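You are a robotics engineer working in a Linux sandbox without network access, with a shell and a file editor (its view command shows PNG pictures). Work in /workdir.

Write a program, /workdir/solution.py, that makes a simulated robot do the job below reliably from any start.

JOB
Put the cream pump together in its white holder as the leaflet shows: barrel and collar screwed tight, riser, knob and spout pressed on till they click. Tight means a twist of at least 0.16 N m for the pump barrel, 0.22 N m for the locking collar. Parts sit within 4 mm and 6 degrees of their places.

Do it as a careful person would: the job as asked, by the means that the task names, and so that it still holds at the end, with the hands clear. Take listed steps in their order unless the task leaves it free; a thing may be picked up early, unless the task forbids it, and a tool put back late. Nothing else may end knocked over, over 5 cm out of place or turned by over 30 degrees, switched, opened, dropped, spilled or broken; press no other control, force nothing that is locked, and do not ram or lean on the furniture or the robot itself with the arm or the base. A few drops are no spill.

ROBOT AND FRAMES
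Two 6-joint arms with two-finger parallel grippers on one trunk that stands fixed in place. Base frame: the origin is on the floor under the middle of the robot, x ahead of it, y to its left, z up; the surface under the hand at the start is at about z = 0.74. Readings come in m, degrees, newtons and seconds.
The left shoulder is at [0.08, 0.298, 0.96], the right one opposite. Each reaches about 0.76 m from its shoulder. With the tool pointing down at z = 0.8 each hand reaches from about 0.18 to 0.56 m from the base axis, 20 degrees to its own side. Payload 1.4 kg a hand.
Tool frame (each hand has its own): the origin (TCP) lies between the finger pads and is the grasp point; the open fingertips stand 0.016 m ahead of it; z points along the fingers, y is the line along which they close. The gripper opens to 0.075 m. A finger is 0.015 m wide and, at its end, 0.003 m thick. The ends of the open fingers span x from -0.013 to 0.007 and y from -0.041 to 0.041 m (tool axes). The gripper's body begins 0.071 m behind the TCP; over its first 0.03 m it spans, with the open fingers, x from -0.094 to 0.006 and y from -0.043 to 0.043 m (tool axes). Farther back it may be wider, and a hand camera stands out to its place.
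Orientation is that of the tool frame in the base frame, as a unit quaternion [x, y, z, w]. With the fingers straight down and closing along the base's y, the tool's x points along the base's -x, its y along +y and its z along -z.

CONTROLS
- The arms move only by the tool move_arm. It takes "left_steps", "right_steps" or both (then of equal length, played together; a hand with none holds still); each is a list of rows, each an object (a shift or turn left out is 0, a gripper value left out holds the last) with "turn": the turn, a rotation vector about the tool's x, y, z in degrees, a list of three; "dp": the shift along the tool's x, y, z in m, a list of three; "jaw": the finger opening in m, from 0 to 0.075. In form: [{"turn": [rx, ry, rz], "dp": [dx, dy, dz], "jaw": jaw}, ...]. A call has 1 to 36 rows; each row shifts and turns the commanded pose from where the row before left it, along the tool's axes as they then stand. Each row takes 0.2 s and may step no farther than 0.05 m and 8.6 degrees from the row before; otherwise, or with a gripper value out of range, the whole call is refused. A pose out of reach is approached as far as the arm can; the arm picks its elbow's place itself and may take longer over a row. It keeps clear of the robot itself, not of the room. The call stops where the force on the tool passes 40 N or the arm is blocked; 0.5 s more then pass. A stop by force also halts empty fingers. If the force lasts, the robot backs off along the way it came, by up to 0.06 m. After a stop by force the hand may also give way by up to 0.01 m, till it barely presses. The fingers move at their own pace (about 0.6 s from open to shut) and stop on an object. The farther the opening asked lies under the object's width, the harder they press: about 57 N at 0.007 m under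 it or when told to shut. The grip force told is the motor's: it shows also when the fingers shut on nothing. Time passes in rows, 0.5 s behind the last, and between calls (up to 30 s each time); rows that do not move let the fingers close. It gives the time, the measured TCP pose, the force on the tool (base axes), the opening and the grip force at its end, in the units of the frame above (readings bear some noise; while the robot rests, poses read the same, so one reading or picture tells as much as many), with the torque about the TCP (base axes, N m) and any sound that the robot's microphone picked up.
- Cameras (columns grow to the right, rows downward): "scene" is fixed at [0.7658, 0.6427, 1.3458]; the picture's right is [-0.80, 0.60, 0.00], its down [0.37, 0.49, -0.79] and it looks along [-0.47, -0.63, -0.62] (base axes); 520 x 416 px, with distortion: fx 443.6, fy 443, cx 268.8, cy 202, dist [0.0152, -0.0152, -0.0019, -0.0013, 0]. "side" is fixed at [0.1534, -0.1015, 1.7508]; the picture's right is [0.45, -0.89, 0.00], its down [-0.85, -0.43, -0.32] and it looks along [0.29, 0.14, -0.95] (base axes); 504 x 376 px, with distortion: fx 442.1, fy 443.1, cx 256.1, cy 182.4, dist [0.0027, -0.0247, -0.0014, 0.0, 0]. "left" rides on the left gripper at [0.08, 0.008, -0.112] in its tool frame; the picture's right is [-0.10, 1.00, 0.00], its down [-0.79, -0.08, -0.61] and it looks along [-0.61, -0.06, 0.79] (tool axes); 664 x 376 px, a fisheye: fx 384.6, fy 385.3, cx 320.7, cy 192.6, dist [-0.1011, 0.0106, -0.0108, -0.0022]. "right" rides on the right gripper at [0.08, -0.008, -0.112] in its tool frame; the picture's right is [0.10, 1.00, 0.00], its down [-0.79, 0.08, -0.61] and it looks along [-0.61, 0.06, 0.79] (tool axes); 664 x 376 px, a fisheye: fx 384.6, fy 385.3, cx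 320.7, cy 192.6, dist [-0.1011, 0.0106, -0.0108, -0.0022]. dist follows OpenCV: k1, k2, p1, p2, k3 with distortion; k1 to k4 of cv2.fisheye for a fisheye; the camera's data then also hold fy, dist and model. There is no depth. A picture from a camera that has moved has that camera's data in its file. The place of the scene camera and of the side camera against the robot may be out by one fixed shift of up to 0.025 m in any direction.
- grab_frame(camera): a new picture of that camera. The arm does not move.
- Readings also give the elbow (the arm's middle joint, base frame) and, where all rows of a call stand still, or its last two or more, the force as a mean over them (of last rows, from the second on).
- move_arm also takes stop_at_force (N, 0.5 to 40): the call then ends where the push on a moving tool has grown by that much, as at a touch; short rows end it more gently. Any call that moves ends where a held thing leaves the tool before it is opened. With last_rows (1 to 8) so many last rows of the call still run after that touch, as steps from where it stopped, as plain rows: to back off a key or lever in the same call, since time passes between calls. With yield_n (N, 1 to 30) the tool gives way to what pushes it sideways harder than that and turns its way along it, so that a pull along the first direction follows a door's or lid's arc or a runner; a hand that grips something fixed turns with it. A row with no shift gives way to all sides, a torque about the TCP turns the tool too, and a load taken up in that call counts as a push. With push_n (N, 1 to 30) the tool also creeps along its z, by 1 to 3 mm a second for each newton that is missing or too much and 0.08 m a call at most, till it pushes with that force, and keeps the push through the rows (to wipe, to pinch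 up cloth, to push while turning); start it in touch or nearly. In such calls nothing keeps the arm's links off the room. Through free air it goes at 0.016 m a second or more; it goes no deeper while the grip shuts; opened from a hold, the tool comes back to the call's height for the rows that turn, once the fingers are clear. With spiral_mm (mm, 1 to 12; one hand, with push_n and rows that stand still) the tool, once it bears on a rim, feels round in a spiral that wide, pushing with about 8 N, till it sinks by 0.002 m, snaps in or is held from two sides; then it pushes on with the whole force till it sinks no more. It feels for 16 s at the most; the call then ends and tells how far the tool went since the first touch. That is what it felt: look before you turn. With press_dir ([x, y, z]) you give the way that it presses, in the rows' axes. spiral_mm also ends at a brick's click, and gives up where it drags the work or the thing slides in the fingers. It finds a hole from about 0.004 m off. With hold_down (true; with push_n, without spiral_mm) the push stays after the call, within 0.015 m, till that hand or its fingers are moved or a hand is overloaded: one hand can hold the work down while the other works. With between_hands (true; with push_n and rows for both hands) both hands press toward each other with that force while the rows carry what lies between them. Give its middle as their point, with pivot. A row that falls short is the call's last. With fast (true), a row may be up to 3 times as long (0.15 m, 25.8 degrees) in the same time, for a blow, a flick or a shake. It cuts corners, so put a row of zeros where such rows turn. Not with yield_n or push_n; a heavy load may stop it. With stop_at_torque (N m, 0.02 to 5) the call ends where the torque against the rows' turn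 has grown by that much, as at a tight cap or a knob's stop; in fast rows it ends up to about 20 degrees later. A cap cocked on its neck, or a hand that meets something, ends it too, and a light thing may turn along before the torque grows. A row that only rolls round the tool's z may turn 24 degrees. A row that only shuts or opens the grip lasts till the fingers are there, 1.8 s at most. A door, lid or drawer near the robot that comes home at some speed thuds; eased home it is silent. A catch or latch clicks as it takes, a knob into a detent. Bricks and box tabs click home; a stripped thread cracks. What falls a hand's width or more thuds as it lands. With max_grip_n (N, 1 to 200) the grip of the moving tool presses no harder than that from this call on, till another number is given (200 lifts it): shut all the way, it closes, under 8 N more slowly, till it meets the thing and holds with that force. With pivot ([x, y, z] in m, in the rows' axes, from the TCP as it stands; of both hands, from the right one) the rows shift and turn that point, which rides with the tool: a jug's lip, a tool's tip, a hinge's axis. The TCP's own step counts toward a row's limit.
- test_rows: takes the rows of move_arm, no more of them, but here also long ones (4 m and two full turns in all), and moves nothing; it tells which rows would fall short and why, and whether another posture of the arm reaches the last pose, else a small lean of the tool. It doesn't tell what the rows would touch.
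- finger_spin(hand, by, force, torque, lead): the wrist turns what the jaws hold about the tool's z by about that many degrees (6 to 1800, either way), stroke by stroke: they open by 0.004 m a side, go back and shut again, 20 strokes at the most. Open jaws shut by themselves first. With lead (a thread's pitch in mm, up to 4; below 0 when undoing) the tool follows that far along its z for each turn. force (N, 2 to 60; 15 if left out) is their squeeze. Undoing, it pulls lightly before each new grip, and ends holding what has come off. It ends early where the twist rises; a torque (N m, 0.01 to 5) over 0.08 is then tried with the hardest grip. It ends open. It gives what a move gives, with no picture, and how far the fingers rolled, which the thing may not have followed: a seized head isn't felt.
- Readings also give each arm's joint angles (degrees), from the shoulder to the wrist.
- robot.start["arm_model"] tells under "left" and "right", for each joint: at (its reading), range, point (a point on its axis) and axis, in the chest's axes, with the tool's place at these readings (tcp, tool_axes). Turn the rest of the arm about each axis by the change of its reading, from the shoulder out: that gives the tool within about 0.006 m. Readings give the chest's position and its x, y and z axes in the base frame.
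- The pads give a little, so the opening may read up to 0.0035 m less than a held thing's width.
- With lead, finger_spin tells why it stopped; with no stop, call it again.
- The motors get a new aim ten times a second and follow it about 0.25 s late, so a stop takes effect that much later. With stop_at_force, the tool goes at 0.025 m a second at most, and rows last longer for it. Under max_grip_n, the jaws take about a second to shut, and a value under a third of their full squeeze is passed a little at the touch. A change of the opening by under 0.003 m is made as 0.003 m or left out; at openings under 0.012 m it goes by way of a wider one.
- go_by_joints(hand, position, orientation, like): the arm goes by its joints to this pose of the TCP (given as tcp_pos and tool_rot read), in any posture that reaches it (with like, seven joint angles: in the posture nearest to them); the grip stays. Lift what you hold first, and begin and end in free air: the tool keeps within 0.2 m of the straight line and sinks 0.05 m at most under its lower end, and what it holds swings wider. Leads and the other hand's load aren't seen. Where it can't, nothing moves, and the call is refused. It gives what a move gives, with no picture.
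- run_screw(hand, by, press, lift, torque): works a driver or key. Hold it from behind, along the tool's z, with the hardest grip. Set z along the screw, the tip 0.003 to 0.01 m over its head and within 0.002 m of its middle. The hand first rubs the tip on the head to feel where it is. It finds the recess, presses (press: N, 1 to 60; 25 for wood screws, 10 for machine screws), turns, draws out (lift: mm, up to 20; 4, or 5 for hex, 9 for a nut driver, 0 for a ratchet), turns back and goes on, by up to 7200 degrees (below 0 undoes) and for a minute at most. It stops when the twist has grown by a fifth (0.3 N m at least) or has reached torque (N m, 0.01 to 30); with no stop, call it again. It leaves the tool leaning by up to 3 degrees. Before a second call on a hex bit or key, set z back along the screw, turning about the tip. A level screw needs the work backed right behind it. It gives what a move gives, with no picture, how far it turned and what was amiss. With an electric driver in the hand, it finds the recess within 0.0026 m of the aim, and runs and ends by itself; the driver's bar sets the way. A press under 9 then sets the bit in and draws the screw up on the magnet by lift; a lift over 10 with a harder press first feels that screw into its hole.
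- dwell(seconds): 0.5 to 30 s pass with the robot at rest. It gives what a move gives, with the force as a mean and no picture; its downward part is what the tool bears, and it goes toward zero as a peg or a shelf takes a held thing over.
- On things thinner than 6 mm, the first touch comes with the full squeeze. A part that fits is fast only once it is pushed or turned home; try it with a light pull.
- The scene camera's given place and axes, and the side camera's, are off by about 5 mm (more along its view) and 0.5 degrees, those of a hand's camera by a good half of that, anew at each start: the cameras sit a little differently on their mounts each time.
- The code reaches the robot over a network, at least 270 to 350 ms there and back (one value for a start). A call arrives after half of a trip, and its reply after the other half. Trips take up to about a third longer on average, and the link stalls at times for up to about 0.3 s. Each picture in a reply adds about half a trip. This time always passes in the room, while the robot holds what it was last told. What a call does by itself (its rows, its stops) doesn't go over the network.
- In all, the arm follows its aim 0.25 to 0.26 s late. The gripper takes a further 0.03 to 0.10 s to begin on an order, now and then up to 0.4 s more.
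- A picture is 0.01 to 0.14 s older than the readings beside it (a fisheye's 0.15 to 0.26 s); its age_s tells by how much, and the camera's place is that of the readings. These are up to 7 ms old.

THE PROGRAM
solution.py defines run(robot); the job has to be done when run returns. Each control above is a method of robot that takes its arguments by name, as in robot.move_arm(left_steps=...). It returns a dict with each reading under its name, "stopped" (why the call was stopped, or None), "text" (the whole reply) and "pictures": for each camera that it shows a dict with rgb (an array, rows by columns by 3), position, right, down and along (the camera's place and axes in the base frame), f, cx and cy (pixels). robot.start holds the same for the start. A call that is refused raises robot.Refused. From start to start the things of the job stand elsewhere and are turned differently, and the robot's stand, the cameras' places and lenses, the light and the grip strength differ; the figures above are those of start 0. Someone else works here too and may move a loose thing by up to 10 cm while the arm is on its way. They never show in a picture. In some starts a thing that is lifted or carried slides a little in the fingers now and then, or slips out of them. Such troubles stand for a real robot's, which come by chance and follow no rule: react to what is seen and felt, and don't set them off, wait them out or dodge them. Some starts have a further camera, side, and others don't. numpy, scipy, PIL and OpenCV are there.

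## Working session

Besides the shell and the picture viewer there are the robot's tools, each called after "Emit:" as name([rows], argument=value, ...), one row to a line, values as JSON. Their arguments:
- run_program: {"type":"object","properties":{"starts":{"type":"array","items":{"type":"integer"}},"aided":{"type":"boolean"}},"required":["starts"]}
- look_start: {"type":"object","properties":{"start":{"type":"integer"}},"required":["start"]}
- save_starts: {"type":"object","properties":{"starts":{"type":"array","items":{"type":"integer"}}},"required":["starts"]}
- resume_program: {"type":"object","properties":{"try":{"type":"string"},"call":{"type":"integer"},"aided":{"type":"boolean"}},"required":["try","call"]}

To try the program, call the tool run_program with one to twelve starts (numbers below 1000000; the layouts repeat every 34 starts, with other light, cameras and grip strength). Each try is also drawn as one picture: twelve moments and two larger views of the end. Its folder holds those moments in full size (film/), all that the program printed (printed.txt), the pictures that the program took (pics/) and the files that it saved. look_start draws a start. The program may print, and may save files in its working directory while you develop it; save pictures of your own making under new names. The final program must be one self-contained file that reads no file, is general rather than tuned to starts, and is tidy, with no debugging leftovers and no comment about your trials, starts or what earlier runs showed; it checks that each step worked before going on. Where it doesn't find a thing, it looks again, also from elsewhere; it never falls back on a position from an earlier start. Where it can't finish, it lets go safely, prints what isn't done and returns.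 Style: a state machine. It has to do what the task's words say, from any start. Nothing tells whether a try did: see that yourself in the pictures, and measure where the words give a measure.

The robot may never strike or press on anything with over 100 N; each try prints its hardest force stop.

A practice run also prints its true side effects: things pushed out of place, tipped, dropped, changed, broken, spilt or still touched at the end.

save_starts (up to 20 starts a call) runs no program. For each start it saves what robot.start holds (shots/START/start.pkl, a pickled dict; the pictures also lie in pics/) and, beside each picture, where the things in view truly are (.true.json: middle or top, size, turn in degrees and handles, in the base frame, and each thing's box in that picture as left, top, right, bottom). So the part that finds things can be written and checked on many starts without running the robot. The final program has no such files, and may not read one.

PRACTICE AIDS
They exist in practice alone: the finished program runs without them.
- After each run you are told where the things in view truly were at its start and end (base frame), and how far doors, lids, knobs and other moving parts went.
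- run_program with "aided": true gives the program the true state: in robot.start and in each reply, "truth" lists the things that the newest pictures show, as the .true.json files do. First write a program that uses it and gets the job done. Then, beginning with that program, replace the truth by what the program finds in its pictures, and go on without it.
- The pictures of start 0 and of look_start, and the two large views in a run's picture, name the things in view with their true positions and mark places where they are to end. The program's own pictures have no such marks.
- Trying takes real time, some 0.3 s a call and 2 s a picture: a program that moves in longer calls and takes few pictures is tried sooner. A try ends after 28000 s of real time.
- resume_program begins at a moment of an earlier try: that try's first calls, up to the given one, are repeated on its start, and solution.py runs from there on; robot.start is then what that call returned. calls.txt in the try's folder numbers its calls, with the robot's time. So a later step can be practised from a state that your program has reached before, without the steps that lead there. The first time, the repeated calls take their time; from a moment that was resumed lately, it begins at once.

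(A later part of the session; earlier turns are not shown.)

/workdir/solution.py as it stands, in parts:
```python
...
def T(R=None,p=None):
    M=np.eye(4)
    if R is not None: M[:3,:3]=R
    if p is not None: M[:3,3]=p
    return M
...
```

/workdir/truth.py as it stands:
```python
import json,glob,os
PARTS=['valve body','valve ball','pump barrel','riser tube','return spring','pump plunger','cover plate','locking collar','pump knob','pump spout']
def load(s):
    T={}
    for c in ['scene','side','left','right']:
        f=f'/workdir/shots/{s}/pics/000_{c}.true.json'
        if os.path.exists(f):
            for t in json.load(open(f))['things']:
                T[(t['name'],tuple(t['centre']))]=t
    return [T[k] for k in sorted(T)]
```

```bash
cd /workdir; mkdir -p src
cat > src/00_head.py <<'E'
"""Assembles the cream pump in its holder.

The hand cameras find the parts by matching the edges of their known shapes. One Kalman filter
holds the poses of all things together with the errors of the arms and of the camera mounts. A
state machine takes the parts in the leaflet's order, and checks each one before it goes on.
"""
import itertools
from dataclasses import dataclass
from functools import lru_cache

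import cv2
import numpy as np
from scipy.spatial import ConvexHull
from scipy.spatial.transform import Rotation

MM = 0.001
DEG = np.pi / 180
TABLE = 0.74
EX, EY, EZ = np.eye(3)


# ---------------------------------------------------------------------------------------------
# Poses are 4 x 4 matrices. A twist is a small turn (3) and a shift (3) in a pose's own axes.
# ---------------------------------------------------------------------------------------------

def pose(turn=None, shift=None):
    result = np.eye(4)
    if turn is not None:
        result[:3, :3] = turn
    if shift is not None:
        result[:3, 3] = shift
    return result


def shifted(x=0.0, y=0.0, z=0.0):
    return pose(shift=(x, y, z))


def turned(axis, angle):
    return pose(cv2.Rodrigues(np.asarray(axis, float) * angle)[0])


def inverse(frame):
    return pose(frame[:3, :3].T, -frame[:3, :3].T @ frame[:3, 3])


def carry(frame, points):
    return np.asarray(points, float) @ frame[:3, :3].T + frame[:3, 3]


def from_twist(twist):
    return pose(cv2.Rodrigues(np.array(twist[:3], float))[0], twist[3:])


def to_twist(frame):
    return np.r_[Rotation.from_matrix(frame[:3, :3]).as_rotvec(), frame[:3, 3]]


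def adjoint(frame):
    """Takes a twist in the axes of `frame` to the axes that `frame` is given in."""
    result = np.zeros((6, 6))
    result[:3, :3] = result[3:, 3:] = frame[:3, :3]
    result[3:, :3] = np.cross(frame[:3, 3], frame[:3, :3].T).T
    return result


def length(vectors):
    return np.sqrt((np.asarray(vectors) ** 2).sum(-1))


def unit(vectors):
    return vectors / (length(vectors)[..., None] + 1e-12)


def angle_between(a, b):
    return np.arctan2(length(np.cross(a, b)), np.dot(a, b))


def swing(a, b):
    """The shortest turn that takes direction a to direction b."""
    return turned(unit(np.cross(a, b)), angle_between(a, b))


def heading(vector):
    return np.arctan2(vector[1], vector[0])


def wrapped(angle):
    return (angle + np.pi) % (2 * np.pi) - np.pi


E
cat > src/10_shapes.py <<'E'
# ---------------------------------------------------------------------------------------------
# Shapes: convex solids less cuts, dimensioned in millimetres.
# ---------------------------------------------------------------------------------------------

def along_line(start, end, step):
    count = max(1, round(length(end - start) / step))
    return start + (np.arange(count)[:, None] + 0.5) / count * (end - start)


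def round_about(radius, step):
    count = max(12, round(2 * np.pi * radius / step))
    angles = (np.arange(count) + 0.5) / count * 2 * np.pi
    return np.c_[np.cos(angles), np.sin(angles), np.zeros(count)]


class Hull:
    """The convex solid between two polygons with matching corners."""

    def __init__(self, lower, upper):
        lower, upper = np.array(lower, float) * MM, np.array(upper, float) * MM
        self.corners = np.vstack([lower, upper])
        self.planes = np.unique(ConvexHull(self.corners).equations.round(8), axis=0)
        self.lines = [*zip(lower, np.roll(lower, 1, 0)), *zip(upper, np.roll(upper, 1, 0)),
                      *zip(lower, upper)]

    def distance(self, points):
        return (points @ self.planes[:, :3].T + self.planes[:, 3]).max(-1)

    def crossing(self, eye, rays):
        """How far along each ray it enters and leaves the solid."""
        rate = rays @ self.planes[:, :3].T + 1e-12
        reach = -(self.planes[:, :3] @ eye + self.planes[:, 3]) / rate
        return np.where(rate < 0, reach, -np.inf).max(1), np.where(rate > 0, reach, np.inf).min(1)

    def edges(self, step):
        """Points on the sharp edges, with the direction of the edge."""
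        runs = [(along_line(a, b, step), unit(b - a)) for a, b in self.lines]
        return np.vstack([np.c_[points, np.tile(way, (len(points), 1))] for points, way in runs])

    def limbs(self, eye, step):
        """Points where a curved face turns away from the eye, with direction and normal."""
        return np.empty((0, 9))

    def skin(self, step):
        return np.vstack([self.corners, self.edges(step)[:, :3]])


class Cylinder:
    def __init__(self, diameter, start, end):
        start, end = np.array(start, float) * MM, np.array(end, float) * MM
        self.radius, self.height = diameter * MM / 2, length(end - start)
        self.frame = pose(shift=start) @ swing(EZ, unit(end - start))
        self.back = inverse(self.frame)

    def distance(self, points):
        local = carry(self.back, points)
        out = length(local[..., :2]) - self.radius
        beyond = abs(local[..., 2] - self.height / 2) - self.height / 2
        return np.where((out > 0) & (beyond > 0), np.hypot(out, beyond), np.maximum(out, beyond))

    def crossing(self, eye, rays):
        eye, rays = carry(self.back, eye), rays @ self.frame[:3, :3] + 1e-12
        spread = (rays[:, :2] ** 2).sum(1)
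        middle = -(rays[:, :2] @ eye[:2]) / spread
        half = np.sqrt(np.maximum(middle ** 2 - (eye[:2] @ eye[:2] - self.radius ** 2) / spread, 0))
        ends = (np.array([[0], [self.height]]) - eye[2]) / rays[:, 2]
        return np.maximum(middle - half, ends.min(0)), np.minimum(middle + half, ends.max(0))

    def edges(self, step):
        ring = round_about(self.radius, step)
        ways = np.cross(EZ, ring) @ self.frame[:3, :3].T
        return np.vstack([np.c_[carry(self.frame, ring * self.radius + EZ * z), ways]
                          for z in (0, self.height)])

    def limbs(self, eye, step):
        eye = carry(self.back, eye)
        if length(eye[:2]) <= self.radius:
            return np.empty((0, 9))
        angles = heading(eye) + np.arccos(self.radius / length(eye[:2])) * np.array([-1, 1])
        axis = along_line(0 * EZ, EZ * self.height, step)
        normals = np.repeat(np.c_[np.cos(angles), np.sin(angles), [0, 0]], len(axis), 0)
        points = carry(self.frame, np.tile(axis, (2, 1)) + normals * self.radius)
        return np.c_[points, np.tile(self.frame[:3, 2], (len(points), 1)),
                     normals @ self.frame[:3, :3].T]

    def skin(self, step):
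        ring = round_about(self.radius, step) * self.radius
        levels = np.linspace(0, self.height, 2 + int(self.height / step / 1.5))
        return carry(self.frame, np.vstack([ring + EZ * z for z in levels]))


class Sphere:
    def __init__(self, diameter, height):
        self.radius, self.centre = diameter * MM / 2, EZ * height * MM

    def distance(self, points):
        return length(points - self.centre) - self.radius

    def crossing(self, eye, rays):
        eye, spread = eye - self.centre, (rays ** 2).sum(1)
        middle = -(rays @ eye) / spread
        half = np.sqrt(np.maximum(middle ** 2 - (eye @ eye - self.radius ** 2) / spread, 0))
        return middle - half, middle + half

    def edges(self, step):
        return np.empty((0, 6))

    def limbs(self, eye, step):
        toward = unit(eye - self.centre)
        ring = carry(swing(EZ, toward), round_about(self.radius, step))
        normals = unit(ring + toward * self.radius / length(eye - self.centre))
        return np.c_[self.centre + normals * self.radius, np.cross(toward, ring), normals]

    def skin(self, step):
        return self.centre + self.radius * np.vstack([round_about(self.radius, step), EZ, -EZ])


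def rectangle(x0, x1, y0, y1, z):
    return [(x0, y0, z), (x1, y0, z), (x1, y1, z), (x0, y1, z)]


def box(x0, x1, y0, y1, z0, z1):
    return Hull(rectangle(x0, x1, y0, y1, z0), rectangle(x0, x1, y0, y1, z1))


def post(diameter, z0, z1, x=0.0, y=0.0):
    return Cylinder(diameter, (x, y, z0), (x, y, z1))


@dataclass
class Outline:
    """Edge points as one eye sees them, in the shape's own axes."""
    points: np.ndarray
    ways: np.ndarray        # along the edge
    normals: np.ndarray     # out of the shape
    outer: np.ndarray       # true where the background lies on the other side

    def __getitem__(self, keep):
        return Outline(self.points[keep], self.ways[keep], self.normals[keep], self.outer[keep])

    def __len__(self):
        return len(self.points)


class Shape:
    """`tone` tells how the shape stands out from its background. Cuts must not overlap."""

    def __init__(self, tone, solids, cuts=(), marks=(), step=2):
        self.tone, self.solids, self.cuts, self.step = tone, list(solids), list(cuts), step * MM
        self.skin = np.vstack([solid.skin(3 * self.step) for solid in self.solids])
        self.centre = (self.skin.min(0) + self.skin.max(0)) / 2
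        self.radius = length(self.skin - self.centre).max()
        self.creases = np.vstack([self.convex_edges(), *map(self.painted, marks)])

    def distance(self, points):
        result = np.min([solid.distance(points) for solid in self.solids], axis=0)
        for cut in self.cuts:
            result = np.maximum(result, -cut.distance(points))
        return result

    def convex_edges(self):
        """Those edges of the solids and cuts that have air on three sides in the whole."""
        edges = np.vstack([piece.edges(self.step) for piece in self.solids + self.cuts])
        across = unit(np.cross(edges[:, 3:], (0.3, 0.5, 0.8)))
        ring = round_about(1, 0.2)
        around = (ring[:, 0, None, None] * across
                  + ring[:, 1, None, None] * np.cross(edges[:, 3:], across))
        inside = self.distance(edges[:, :3] + 0.2 * MM * around) < 0
        normals = -unit((around * inside[..., None]).sum(0))
        return np.c_[edges, normals][(inside.mean(0) > 0.1) & (inside.mean(0) < 0.4)]

    def painted(self, band):
        """The borders of a band of another colour round a post."""
        edges = band.edges(self.step)
        outward = unit(np.cross(edges[:, 3:], EZ))
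        return np.c_[edges, unit(outward + 0.5 * unit(edges[:, 2:3] - edges[:, 2].mean()) * EZ)]

    def thickness(self, eye, rays, near, far):
        """How much of the shape each ray passes through between `near` and `far`."""
        total = np.zeros(len(rays))
        holes = [cut.crossing(eye, rays) for cut in self.cuts]
        for solid in self.solids:
            enter, leave = solid.crossing(eye, rays)
            enter, leave = np.maximum(enter, near), np.minimum(leave, far)
            total += np.maximum(leave - enter, 0)
            for start, end in holes:
                total -= np.maximum(np.minimum(leave, end) - np.maximum(enter, start), 0)
        return total * length(rays)

    def outline(self, eye):
        rows = np.vstack([self.creases] + [solid.limbs(eye, self.step) for solid in self.solids])
        points, ways, normals = rows[:, :3], rows[:, 3:6], rows[:, 6:]
        rays = points + 0.2 * MM * normals - eye
        seen = self.thickness(eye, rays, 0, 1) < 0.02 * MM
        outer = self.thickness(eye, rays, 1, 9) < 0.02 * MM
        return Outline(points, ways, normals, outer)[seen]


E
cat > src/15_models.py <<'E'
# The parts stand on z = 0. Holder, body and cover have x toward the riser's end.
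BARREL_X, RISER_X = -29.0, 37.0

HOLDER = Shape("plain", [box(-71, 71, -42, 42, -8, 0), box(-66, 8, -37, 37, 0, 9),
                         box(8, 66, -29, 29, 0, 9)],
               [box(-56, -2, -27, 27, 0, 9), box(-2, 56, -19, 19, 0, 9)], step=3)
BODY = Shape("dark", [box(-55, -3, -26, 26, 0, 20), box(-3, 55, -18, 18, 0, 20),
                      post(32, 20, 30, BARREL_X), post(33, 20, 40, RISER_X)],
             [post(16, 15, 30, BARREL_X), post(23, 22, 40, RISER_X)])
BALL = Shape("chrome", [Sphere(14, 7)], step=1.2)
BARREL = Shape("plain", [post(40, 0, 86), post(34, 86, 100)], [post(34, 0, 10), post(27, 12, 100)])
RISER = Shape("plain", [post(22, 0, 108), post(16, 108, 120)], [post(10, 0, 120)])
SPRING = Shape("coil", [post(24, 0, 55)])
PLUNGER = Shape("plain", [post(26, 0, 12), post(14, 12, 66), post(9, 66, 75)], marks=[post(26, 4, 8)])
COVER = Shape("plain", [box(-60, 60, -28, 28, 10, 13), box(-60, 60, -28, -25, 0, 10),
                        box(-60, 60, 25, 28, 0, 10)],
              [post(36, 10, 13, BARREL_X), post(24, 10, 13, RISER_X)])
COLLAR = Shape("dark", [post(48, 0, 20)], [post(35, 0, 15), post(16, 15, 20)])
KNOB = Shape("red", [post(28, 0, 15), post(36, 15, 23)])
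SPOUT = Shape("dark", [post(24, 0, 28), Cylinder(10, (0, 0, 20), (0, -56, 20)), post(10, 6, 20, 0, -56)])
BOARD = Shape("blue", [box(-120, 120, -100, 100, -8, 0)], step=6)


def finger(side):
    """One finger in the tool's axes, with the jaws shut."""
    levels = [(-6, 6.3, 0.3, 2.6, 16), (-29, 6, 0.6, 7.8, -9.5), (-60, 6, 2, 17, -32),
              (-96, 6, 3, 25.3, -49), (-96, 6, 4, 25.3, -63)]
    faces = [rectangle(x0, x1, side * y0, side * y1, z) for x0, x1, y0, y1, z in levels]
    return Shape("dark", [Hull(a, b) for a, b in zip(faces, faces[1:])])


FINGERS = {side: finger(side) for side in (-1, 1)}
PALM = Shape("dark", [box(-96, 7, -48, 48, -88, -61), post(62, -200, -88, -44),
                      box(-82, -60, -22, 22, -110, -88), box(-14, 70, -12, 12, -124, -114),
                      box(64, 98, -24, 24, -132, -98)], step=5)


E
cat > src/20_camera.py <<'E'
# ---------------------------------------------------------------------------------------------
# Pictures, and the fit of a shape's outline to them.
# ---------------------------------------------------------------------------------------------

class Picture:
    """A fisheye picture with the joint angles and the opening at which it was taken."""

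    def __init__(self, data, joints, gap):
        self.rgb, self.joints, self.gap = np.asarray(data["rgb"]), joints, gap
        self.focal = np.array([data["f"], data["fy"]])
        self.centre = np.array([data["cx"], data["cy"]])
        self.lens = np.r_[np.asarray(data["dist"])[::-1], 1]
        self.size = np.array(self.rgb.shape[1::-1])

    @property
    @lru_cache(maxsize=4)
    def slopes(self):
        """The colour gradients along the columns and rows, and the size of their grain."""
        smooth = cv2.GaussianBlur(self.rgb.astype(np.float32), (0, 0), 0.8)
        slopes = [cv2.Scharr(smooth, -1, dx, 1 - dx, scale=1 / 32) for dx in (1, 0)]
        unclipped = (smooth.max(2) < 245) & (smooth.max(2) > 50)
        return *slopes, float(np.median(abs(slopes[0][unclipped])))

    def project(self, points):
        off_axis = length(points[..., :2]) + 1e-12
        angle = np.arctan2(off_axis, points[..., 2])
        radius = angle * np.polyval(self.lens, np.minimum(angle, 1.1) ** 2)
        return points[..., :2] * (radius / off_axis)[..., None] * self.focal + self.centre

    def ray(self, pixels):
        flat = (np.asarray(pixels, float) - self.centre) / self.focal
        angle = radius = length(flat)
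        for _ in range(10):
            angle = radius / np.polyval(self.lens, np.minimum(angle, 1.1) ** 2)
        return np.concatenate([unit(flat) * np.sin(angle)[..., None], np.cos(angle)[..., None]], -1)

    def shows(self, pixels, margin=3):
        within = ((pixels > margin) & (pixels < self.size - 1 - margin)).all(-1)
        return within & (length((pixels - self.centre) / self.focal) < 0.85)


def sample(image, pixels):
    flat = pixels.reshape(len(pixels), -1, 2).astype(np.float32)
    values = cv2.remap(image, flat, None, cv2.INTER_LINEAR, borderMode=cv2.BORDER_REPLICATE)
    return values.reshape(pixels.shape[:-1] + image.shape[2:])


# The change of colour on leaving a shape of that tone.
LEAVING = {"dark": (0.33, 0.33, 0.33), "blue": (0.7, 0, -0.7), "red": (-0.8, 0.4, 0.4)}


class Trace:
    """An outline laid over a picture, with the likeliest edges across each of its points."""
    CHOICES = 4

    def __init__(self, picture, shape, outline, relative):
        self.picture, self.shape, self.outline = picture, shape, outline
        points = carry(relative, outline.points)
        self.pixels = picture.project(points)
        moves = np.stack([picture.project(points + 1e-4 * axis) - self.pixels
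                          for axis in relative[:3, :3].T], 1) / 1e-4
        self.stride = np.einsum("nkp,nk->np", moves, outline.ways) * shape.step
        across = unit(self.stride[:, ::-1] * (1, -1))
        outward = np.einsum("nkp,nk,np->n", moves, outline.normals, across)
        self.across = across * np.where(outward < 0, -1, 1)[:, None]
        rate = np.einsum("nkp,np->nk", moves, self.across)
        self.jacobian = np.c_[np.cross(outline.points, rate), rate]
        self.weights = np.minimum(length(self.stride) / 8, 1)
        if shape.tone in LEAVING:
            self.weights *= np.where(outline.outer, 1, 0.4)

    def contrast(self, offsets):
        """The strength of an edge of the expected kind at these offsets across each point."""
        along_x, along_y, grain = self.picture.slopes
        coiled = self.shape.tone == "coil"
        spread = np.linspace(-1.7, 1.7, 9) if coiled else np.array([-0.4, 0, 0.4])
        pixels = (self.pixels[:, None, None] + self.across[:, None, None] * offsets[:, None]
                  + self.stride[:, None, None] * spread[:, None, None])
        gx, gy = sample(along_x, pixels), sample(along_y, pixels)
        nx, ny = self.across.T[..., None, None, None]
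        normal, sideways = (gx * nx + gy * ny).mean(1), gy * nx - gx * ny
        strength = length(normal) / 3 ** 0.5
        if coiled:
            busy = np.sqrt(abs(sideways.mean(-1)).mean(1) + grain)
            straight = abs(self.outline.ways[:, 2:]) > 0.5
            return np.where(straight, -14 * np.gradient(busy, offsets, axis=1), strength)
        if self.shape.tone in LEAVING:
            strength = np.where(self.outline.outer[:, None], normal @ LEAVING[self.shape.tone],
                                strength)
        return strength - 0.7 * length(sideways.mean(1)) / 3 ** 0.5

    def search(self, reach):
        offsets = np.arange(-reach - 1.5, reach + 1.6, 0.5)
        contrast = np.maximum(self.contrast(offsets), 0)
        before, here, after = contrast[:, :-2], contrast[:, 1:-1], contrast[:, 2:]
        peaks = np.where((here > before) & (here >= after), here, 0)
        places = offsets[1:-1] + 0.25 * (before - after) / np.minimum(before - 2 * here + after, -1e-6)
        faint = 0.8 + 2 * self.picture.slopes[2]
        merit = peaks ** 2 / (peaks ** 2 + faint ** 2) * (0.6 + 0.4 * peaks / (peaks + 4 * faint))
        best = np.argsort(-merit, 1)[:, :self.CHOICES]
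        self.merits = np.take_along_axis(merit, best, 1)
        self.offsets = np.where(self.merits > 0, np.take_along_axis(places, best, 1), 0)

    def affinity(self, twists, blur):
        misses = self.offsets - (twists @ self.jacobian.T)[..., None]
        return self.merits * np.exp(-0.5 * (misses / blur) ** 2)

    def pull(self, twists, blur):
        """The normal equations that draw each of these twists toward the edges near it."""
        share = self.affinity(twists, blur) ** 2
        share *= self.weights[:, None] / (share.sum(-1, keepdims=True) + 0.05) / blur ** 2
        return ((self.jacobian.T * share.sum(-1)[:, None]) @ self.jacobian,
                (share * self.offsets).sum(-1) @ self.jacobian)

    def support(self, twists, blur=1.2):
        """The weight of the points that lie on an edge."""
        return self.affinity(twists, blur).max(-1) @ self.weights


E
cat > src/30_belief.py <<'E'
# ---------------------------------------------------------------------------------------------
# What the robot believes: a tree of uncertain frames under one Kalman filter.
# ---------------------------------------------------------------------------------------------

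def spread(turn, shift):
    """Standard deviations of a twist, from degrees and millimetres (one value or three each)."""
    return np.r_[np.broadcast_to(turn, 3) * DEG, np.broadcast_to(shift, 3) * MM]


class Belief:
    def __init__(self):
        self.covariance = np.zeros((0, 0))
        self.members = []

    def enrol(self, member, deviations):
        size = len(self.covariance)
        self.covariance = np.pad(self.covariance, (0, len(deviations)))
        self.covariance[size:, size:] = np.diag(np.square(deviations))
        self.members.append(member)
        return slice(size, size + len(deviations))

    def rewrite(self, part, rows, noise):
        """Makes a part of the state a linear function of the old state, plus noise."""
        change = np.eye(len(self.covariance))
        change[part] = rows
        self.covariance = change @ self.covariance @ change.T
        self.covariance[part, part] += noise

    def rows(self, part):
        return np.eye(len(self.covariance))[part]

    @staticmethod
    def between(origin, target):
        """The pose of one frame in another, and how it depends on the state."""
        relative = inverse(origin.pose()) @ target.pose()
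        return relative, target.jacobian() - adjoint(inverse(relative)) @ origin.jacobian()

    def observe(self, origin, target, best, information, slack):
        """Takes in a fit: `best` is the likeliest relative pose given belief and picture."""
        rows = self.between(origin, target)[1]
        cross = self.covariance @ rows.T
        prior = rows @ cross + slack
        for _ in range(3):
            miss = to_twist(inverse(self.between(origin, target)[0]) @ best)
            left = miss - slack @ np.linalg.solve(prior, miss) if _ == 0 else miss - kept
            kept = miss - left if _ == 0 else kept
            step = cross @ np.linalg.solve(prior, miss if _ == 0 else left)
            for member in self.members:
                member.nudge(step[member.part])
        shrink = cross @ np.linalg.solve(np.eye(6) + information @ prior, information) @ cross.T
        self.covariance -= (shrink + shrink.T) / 2


class Frame:
    def __init__(self, belief, parent, local, deviations):
        self.belief, self.parent, self.local = belief, parent, local
        self.part = belief.enrol(self, deviations)

    def pose(self):
        return self.parent.pose() @ self.local if self.parent else self.local

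    def jacobian(self):
        rows = self.belief.rows(self.part)
        return rows + adjoint(inverse(self.local)) @ self.parent.jacobian() if self.parent else rows

    def nudge(self, step):
        self.local = self.local @ from_twist(step)

    def reset(self, parent, local, deviations):
        """Puts the frame somewhere new and forgets what was known of it."""
        self.parent, self.local = parent, local
        self.belief.rewrite(self.part, 0, np.diag(deviations ** 2))

    def attach(self, parent, deviations):
        """Hands the frame over to another parent where it stands."""
        local, rows = (self.belief.between(parent, self) if parent
                       else (self.pose(), self.jacobian()))
        self.parent, self.local = parent, local
        self.belief.rewrite(self.part, rows, np.diag(deviations ** 2))

    def loosen(self, deviations):
        self.belief.covariance[self.part, self.part] += np.diag(deviations ** 2)


class Thing(Frame):
    def __init__(self, belief, name, shape):
        super().__init__(belief, None, np.eye(4), np.zeros(6))
        self.name, self.shape, self.known = name, shape, False

    def centre(self):
        return carry(self.pose(), self.shape.centre)


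# The arm: swing about the upright, shoulder, elbow, wrist pitch, wrist yaw and roll.
SHOULDER_OUT, UPPER_ARM, FOREARM, WRIST = 0.02, 0.264, np.hypot(0.06, 0.245), 0.0741
ELBOW_BEND = np.arctan2(0.06, 0.245)
TOOL = np.array([0.044, 0, 0.1663])
LOWEST = np.array([-148, -88, 14, -88, -88, -118]) * DEG
HIGHEST = np.array([148, 118, 175, 88, 88, 118]) * DEG


class Kinematics:
    def __init__(self, side):
        self.base = np.array([0.06, 0.3 * side, 0.96])

    def links(self, joints):
        """A frame on the axis of each joint, turned with it, and last the tool's."""
        steps = [(EZ, self.base), (EY, EX * SHOULDER_OUT), (EY, EZ * UPPER_ARM),
                 (EY, (-0.06, 0, 0.245)), (EX, EZ * WRIST), (EZ, (0, 0, 0))]
        frames = [np.eye(4)]
        for (axis, shift), angle in zip(steps, joints):
            frames.append(frames[-1] @ pose(cv2.Rodrigues(axis * angle)[0], shift))
        return frames[1:] + [frames[-1] @ pose(shift=TOOL)]

    def forward(self, joints):
        return self.links(joints)[-1]

    def rates(self, joints):
        """The tool's twist for a turn of each joint."""
        *frames, tool = self.links(joints)
        frames = inverse(tool) @ np.array(frames)
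        axes = frames[range(6), :3, (2, 1, 1, 1, 0, 2)]
        return np.c_[axes, np.cross(frames[:, :3, 3], axes)].T

    def solve(self, tools):
        """Joint angles for one tool pose or an array of them; NaN where it is too far."""
        turn = tools[..., :3, :3]
        x, y, z = np.moveaxis(tools[..., :3, 3] - turn @ TOOL - self.base, -1, 0)
        swung = np.arctan2(y, x)
        cos, sin = np.cos(swung)[..., None], np.sin(swung)[..., None]
        outward = cos * turn[..., 0, :] + sin * turn[..., 1, :]
        sideways = cos * turn[..., 1, :] - sin * turn[..., 0, :]
        pitch = np.arctan2(outward[..., 2], turn[..., 2, 2]) % (2 * np.pi)
        out = np.hypot(x, y) - SHOULDER_OUT - WRIST * np.sin(pitch)
        up = z - WRIST * np.cos(pitch)
        bend = (out ** 2 + up ** 2 - UPPER_ARM ** 2 - FOREARM ** 2) / (2 * UPPER_ARM * FOREARM)
        bend = np.arccos(np.where(abs(bend) < 1, bend, np.nan))
        shoulder = np.arctan2(out, up) - np.arctan2(FOREARM * np.sin(bend),
                                                    UPPER_ARM + FOREARM * np.cos(bend))
        elbow = bend + ELBOW_BEND
        return np.stack([swung, shoulder, elbow, pitch - shoulder - elbow,
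                         -np.arcsin(np.clip(sideways[..., 2], -1, 1)),
                         np.arctan2(sideways[..., 0], sideways[..., 1])], -1)


def leeway(joints):
    """How far the joint nearest to its limit is from it."""
    return np.nan_to_num(np.minimum(joints - LOWEST, HIGHEST - joints), nan=-1).min(-1)


E
cat > src/35_hand.py <<'E'
def camera_pose(data):
    axes = np.array([data["right"], data["down"], data["along"]], float).T
    return pose(Rotation.from_matrix(axes).as_matrix(), data["position"])


class Hand:
    """The true tool frame. Each joint is off its reading by a constant, by its sag under the
    weight beyond it, and by some play that changes as the arm moves."""
    OFFSETS = np.array([1, 1.5, 1.5, 2.5, 1.5, 3.5]) * DEG
    SAG, SAG_SPREAD = np.array([1, 5, 10, 2]) * DEG, np.array([2, 4, 8, 4]) * DEG
    PLAY = np.array([0.2, 0.2, 0.3, 0.4, 0.4, 0.4]) * DEG

    def __init__(self, belief, name, start):
        self.belief, self.name, self.side = belief, name, 1 if name == "left" else -1
        self.kinematics = Kinematics(self.side)
        model = start["arm_model"][name]
        tool = pose(Rotation.from_matrix(np.array(model["tool_axes"]).T).as_matrix(),
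                    np.add(model["tcp"], start["chest position"]))
        self.mount = inverse(tool) @ camera_pose(start["pictures"][name])
        self.errors = np.r_[np.zeros(6), self.SAG, np.zeros(6)]
        self.part = belief.enrol(self, np.r_[self.OFFSETS, self.SAG_SPREAD, self.PLAY])
        self.play = slice(self.part.stop - 6, self.part.stop)
        self.joints, self.gap = self.kinematics.solve(tool), start[name + "_finger_gap"]
        self.camera = Frame(belief, self, self.mount.copy(), spread(0.3, 2.5))

    def influence(self, joints):
        """How the errors act on the joints in this posture."""
        _, shoulder, elbow, wrist, yaw, _, tool = self.kinematics.links(joints)
        grip = carry(tool, (-0.04, 0, -0.11))
        masses = [(grip, 1.0), (0.4 * elbow[:3, 3] + 0.6 * wrist[:3, 3], 1.0),
                  (0.5 * shoulder[:3, 3] + 0.5 * elbow[:3, 3], 1.4)]
        loads = [sum(mass * np.cross(EZ, point - frame[:3, 3]) @ frame[:3, axis]
                     for point, mass in masses[:count])
                 for frame, axis, count in ((shoulder, 1, 3), (elbow, 1, 2), (wrist, 1, 1), (yaw, 0, 1))]
        return np.c_[np.eye(6), np.eye(6)[:, 1:5] * (np.array(loads) - (0.7, 0.38, 0, 0)), np.eye(6)]

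    def true_joints(self, joints):
        return joints + self.influence(joints) @ self.errors

    def pose(self):
        return self.kinematics.forward(self.true_joints(self.joints))

    def jacobian(self):
        return (self.kinematics.rates(self.true_joints(self.joints)) @ self.influence(self.joints)
                @ self.belief.rows(self.part))

    def nudge(self, step):
        self.errors = self.errors + step

    def arrive(self, joints, gap):
        """Takes a new reading. The farther the arm went, the less is known of its play."""
        moved = abs(joints - self.joints)
        kept = np.exp(-moved / (3 * DEG) - moved.max() / (20 * DEG))
        self.joints, self.gap = joints, gap
        self.errors[-6:] *= kept
        self.belief.rewrite(self.play, kept[:, None] * self.belief.rows(self.play),
                            np.diag((1 - kept ** 2) * self.PLAY ** 2))

    def pieces(self, tool=None, gap=None):
        """The shapes of the hand with their poses."""
        tool = self.pose() if tool is None else tool
        half = (self.gap if gap is None else gap) / 2
        return [(PALM, tool)] + [(shape, tool @ shifted(y=side * half))
                                 for side, shape in FINGERS.items()]


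E
cat > dev/lib.py <<'E'
import glob,sys,pickle,time
sys.path.insert(0,'/workdir'); sys.path.insert(0,'/workdir/dev')
for _f in sorted(glob.glob('/workdir/src/*.py')): exec(compile(open(_f).read(),_f,'exec'))
from util import grid,crop
from truth import load
np.set_printoptions(precision=3,suppress=True,linewidth=170)
E
cd dev; python3 - <<'E'
import time; t=time.time()
from lib import *
print(time.time()-t)
for n in 'HOLDER BODY BALL BARREL RISER SPRING PLUNGER COVER COLLAR KNOB SPOUT BOARD PALM'.split():
    s=globals()[n]; t=time.time(); o=s.outline(np.array([.1,.1,.2])); print(n,len(s.creases),len(s.skin),len(o),o.outer.sum(),round(time.time()-t,4))
d=pickle.load(open('../shots/5/start.pkl','rb')); b=Belief(); h=Hand(b,'left',d); print(h.kinematics.forward(h.joints),d['left_tcp_pos'],h.mount,h.influence(h.joints)[:,6:10])
E
```

```text
0.44319701194763184
HOLDER 585 248 450 157 0.0012
BODY 547 295 460 186 0.0012
BALL 0 14 37 37 0.0003
BARREL 274 285 266 167 0.0006
RISER 127 204 205 160 0.0004
SPRING 76 104 114 98 0.0002
PLUNGER 200 162 203 118 0.0005
COVER 710 328 442 287 0.0009
COLLAR 255 100 175 121 0.0003
KNOB 158 83 114 76 0.0003
SPOUT 108 197 152 120 0.0004
BOARD 296 108 188 188 0.0002
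PALM 410 254 260 165 0.0009
[[-1.     0.005  0.008  0.272]
 [ 0.005  1.    -0.002  0.036]
 [-0.008 -0.002 -1.     0.959]
 [ 0.     0.     0.     1.   ]] [0.2721, 0.0365, 0.9586] [[-0.097 -0.787 -0.609  0.08 ]
 [ 0.995 -0.076 -0.059  0.008]
 [ 0.    -0.612  0.791 -0.111]
 [ 0.     0.     0.     1.   ]] [[-0.     0.    -0.    -0.   ]
 [-0.045  0.    -0.    -0.   ]
 [-0.     0.021 -0.    -0.   ]
 [-0.     0.    -0.002 -0.   ]
 [-0.     0.    -0.    -0.003]
 [-0.     0.    -0.    -0.   ]]
```

```bash
cd /workdir && ls -la . src dev runs tmp
```

```text
.:
total 60
drwxr-xr-x  9 agent agent 4096 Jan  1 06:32 .
drwxr-xr-x 22 root  root  4096 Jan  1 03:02 ..
drwxr-xr-x  2 agent agent 4096 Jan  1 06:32 dev
-rw-r--r--  1 agent agent 1138 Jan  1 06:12 kin.py
drwxr-xr-x  2 agent agent 4096 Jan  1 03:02 pics
drwxr-xr-x  8 agent agent 4096 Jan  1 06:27 runs
drwxr-xr-x 36 agent agent 4096 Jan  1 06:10 shots
-rw-r--r--  1 agent agent 7270 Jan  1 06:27 solution.py
drwxr-xr-x  2 agent agent 4096 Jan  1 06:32 src
drwxr-xr-x  3 agent agent 4096 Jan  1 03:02 start0
drwxr-xr-x  2 agent agent 4096 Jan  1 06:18 tmp
-rw-r--r--  1 agent agent  461 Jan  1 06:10 truth.py
-rw-r--r--  1 agent agent  246 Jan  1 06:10 up.py

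dev:
total 52
drwxr-xr-x 2 agent agent 4096 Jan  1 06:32 .
drwxr-xr-x 9 agent agent 4096 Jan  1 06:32 ..
-rw-r--r-- 1 agent agent 5610 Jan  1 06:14 base.py
-rw-r--r-- 1 agent agent 3496 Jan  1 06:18 cal1.py
-rw-r--r-- 1 agent agent 2622 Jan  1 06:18 cal2.py
-rw-r--r-- 1 agent agent 1182 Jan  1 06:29 calm.py
-rw-r--r-- 1 agent agent 1376 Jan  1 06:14 e1.py
-rw-r--r-- 1 agent agent 2107 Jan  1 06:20 e2.py
-rw-r--r-- 1 agent agent 1660 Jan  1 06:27 e3.py
-rw-r--r-- 1 agent agent  295 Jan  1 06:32 lib.py
-rw-r--r-- 1 agent agent 1752 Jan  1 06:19 util.py
-rw-r--r-- 1 agent agent  887 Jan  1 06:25 v1.py

runs:
total 32
drwxr-xr-x 8 agent agent 4096 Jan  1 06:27 .
drwxr-xr-x 9 agent agent 4096 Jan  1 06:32 ..
drwxr-xr-x 4 agent agent 4096 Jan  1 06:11 003_start0
drwxr-xr-x 4 agent agent 4096 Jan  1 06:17 004_start0
drwxr-xr-x 4 agent agent 4096 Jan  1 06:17 004_start17
drwxr-xr-x 4 agent agent 4096 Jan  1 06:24 005_start0
drwxr-xr-x 4 agent agent 4096 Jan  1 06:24 005_start24
drwxr-xr-x 4 agent agent 4096 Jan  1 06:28 006_start0

src:
total 48
drwxr-xr-x 2 agent agent 4096 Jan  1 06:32 .
drwxr-xr-x 9 agent agent 4096 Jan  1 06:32 ..
-rw-r--r-- 1 agent agent 2418 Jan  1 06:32 00_head.py
-rw-r--r-- 1 agent agent 8814 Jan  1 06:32 10_shapes.py
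-rw-r--r-- 1 agent agent 2142 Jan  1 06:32 15_models.py
-rw-r--r-- 1 agent agent 6148 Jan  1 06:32 20_camera.py
-rw-r--r-- 1 agent agent 6674 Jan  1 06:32 30_belief.py
-rw-r--r-- 1 agent agent 3347 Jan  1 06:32 35_hand.py

tmp:
total 18900
drwxr-xr-x 2 agent agent    4096 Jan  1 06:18 .
drwxr-xr-x 9 agent agent    4096 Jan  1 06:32 ..
-rw-r--r-- 1 agent agent 1664589 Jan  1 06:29 a.png
-rw-r--r-- 1 agent agent 4129174 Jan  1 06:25 b.png
-rw-r--r-- 1 agent agent   10744 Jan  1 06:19 cal0.pkl
-rw-r--r-- 1 agent agent   10744 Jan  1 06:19 cal17.pkl
-rw-r--r-- 1 agent agent 3358360 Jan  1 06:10 scene0.png
-rw-r--r-- 1 agent agent 3595243 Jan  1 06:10 side0.png
-rw-r--r-- 1 agent agent 3579332 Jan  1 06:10 side1.png
-rw-r--r-- 1 agent agent 2984412 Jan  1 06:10 side2.png
```

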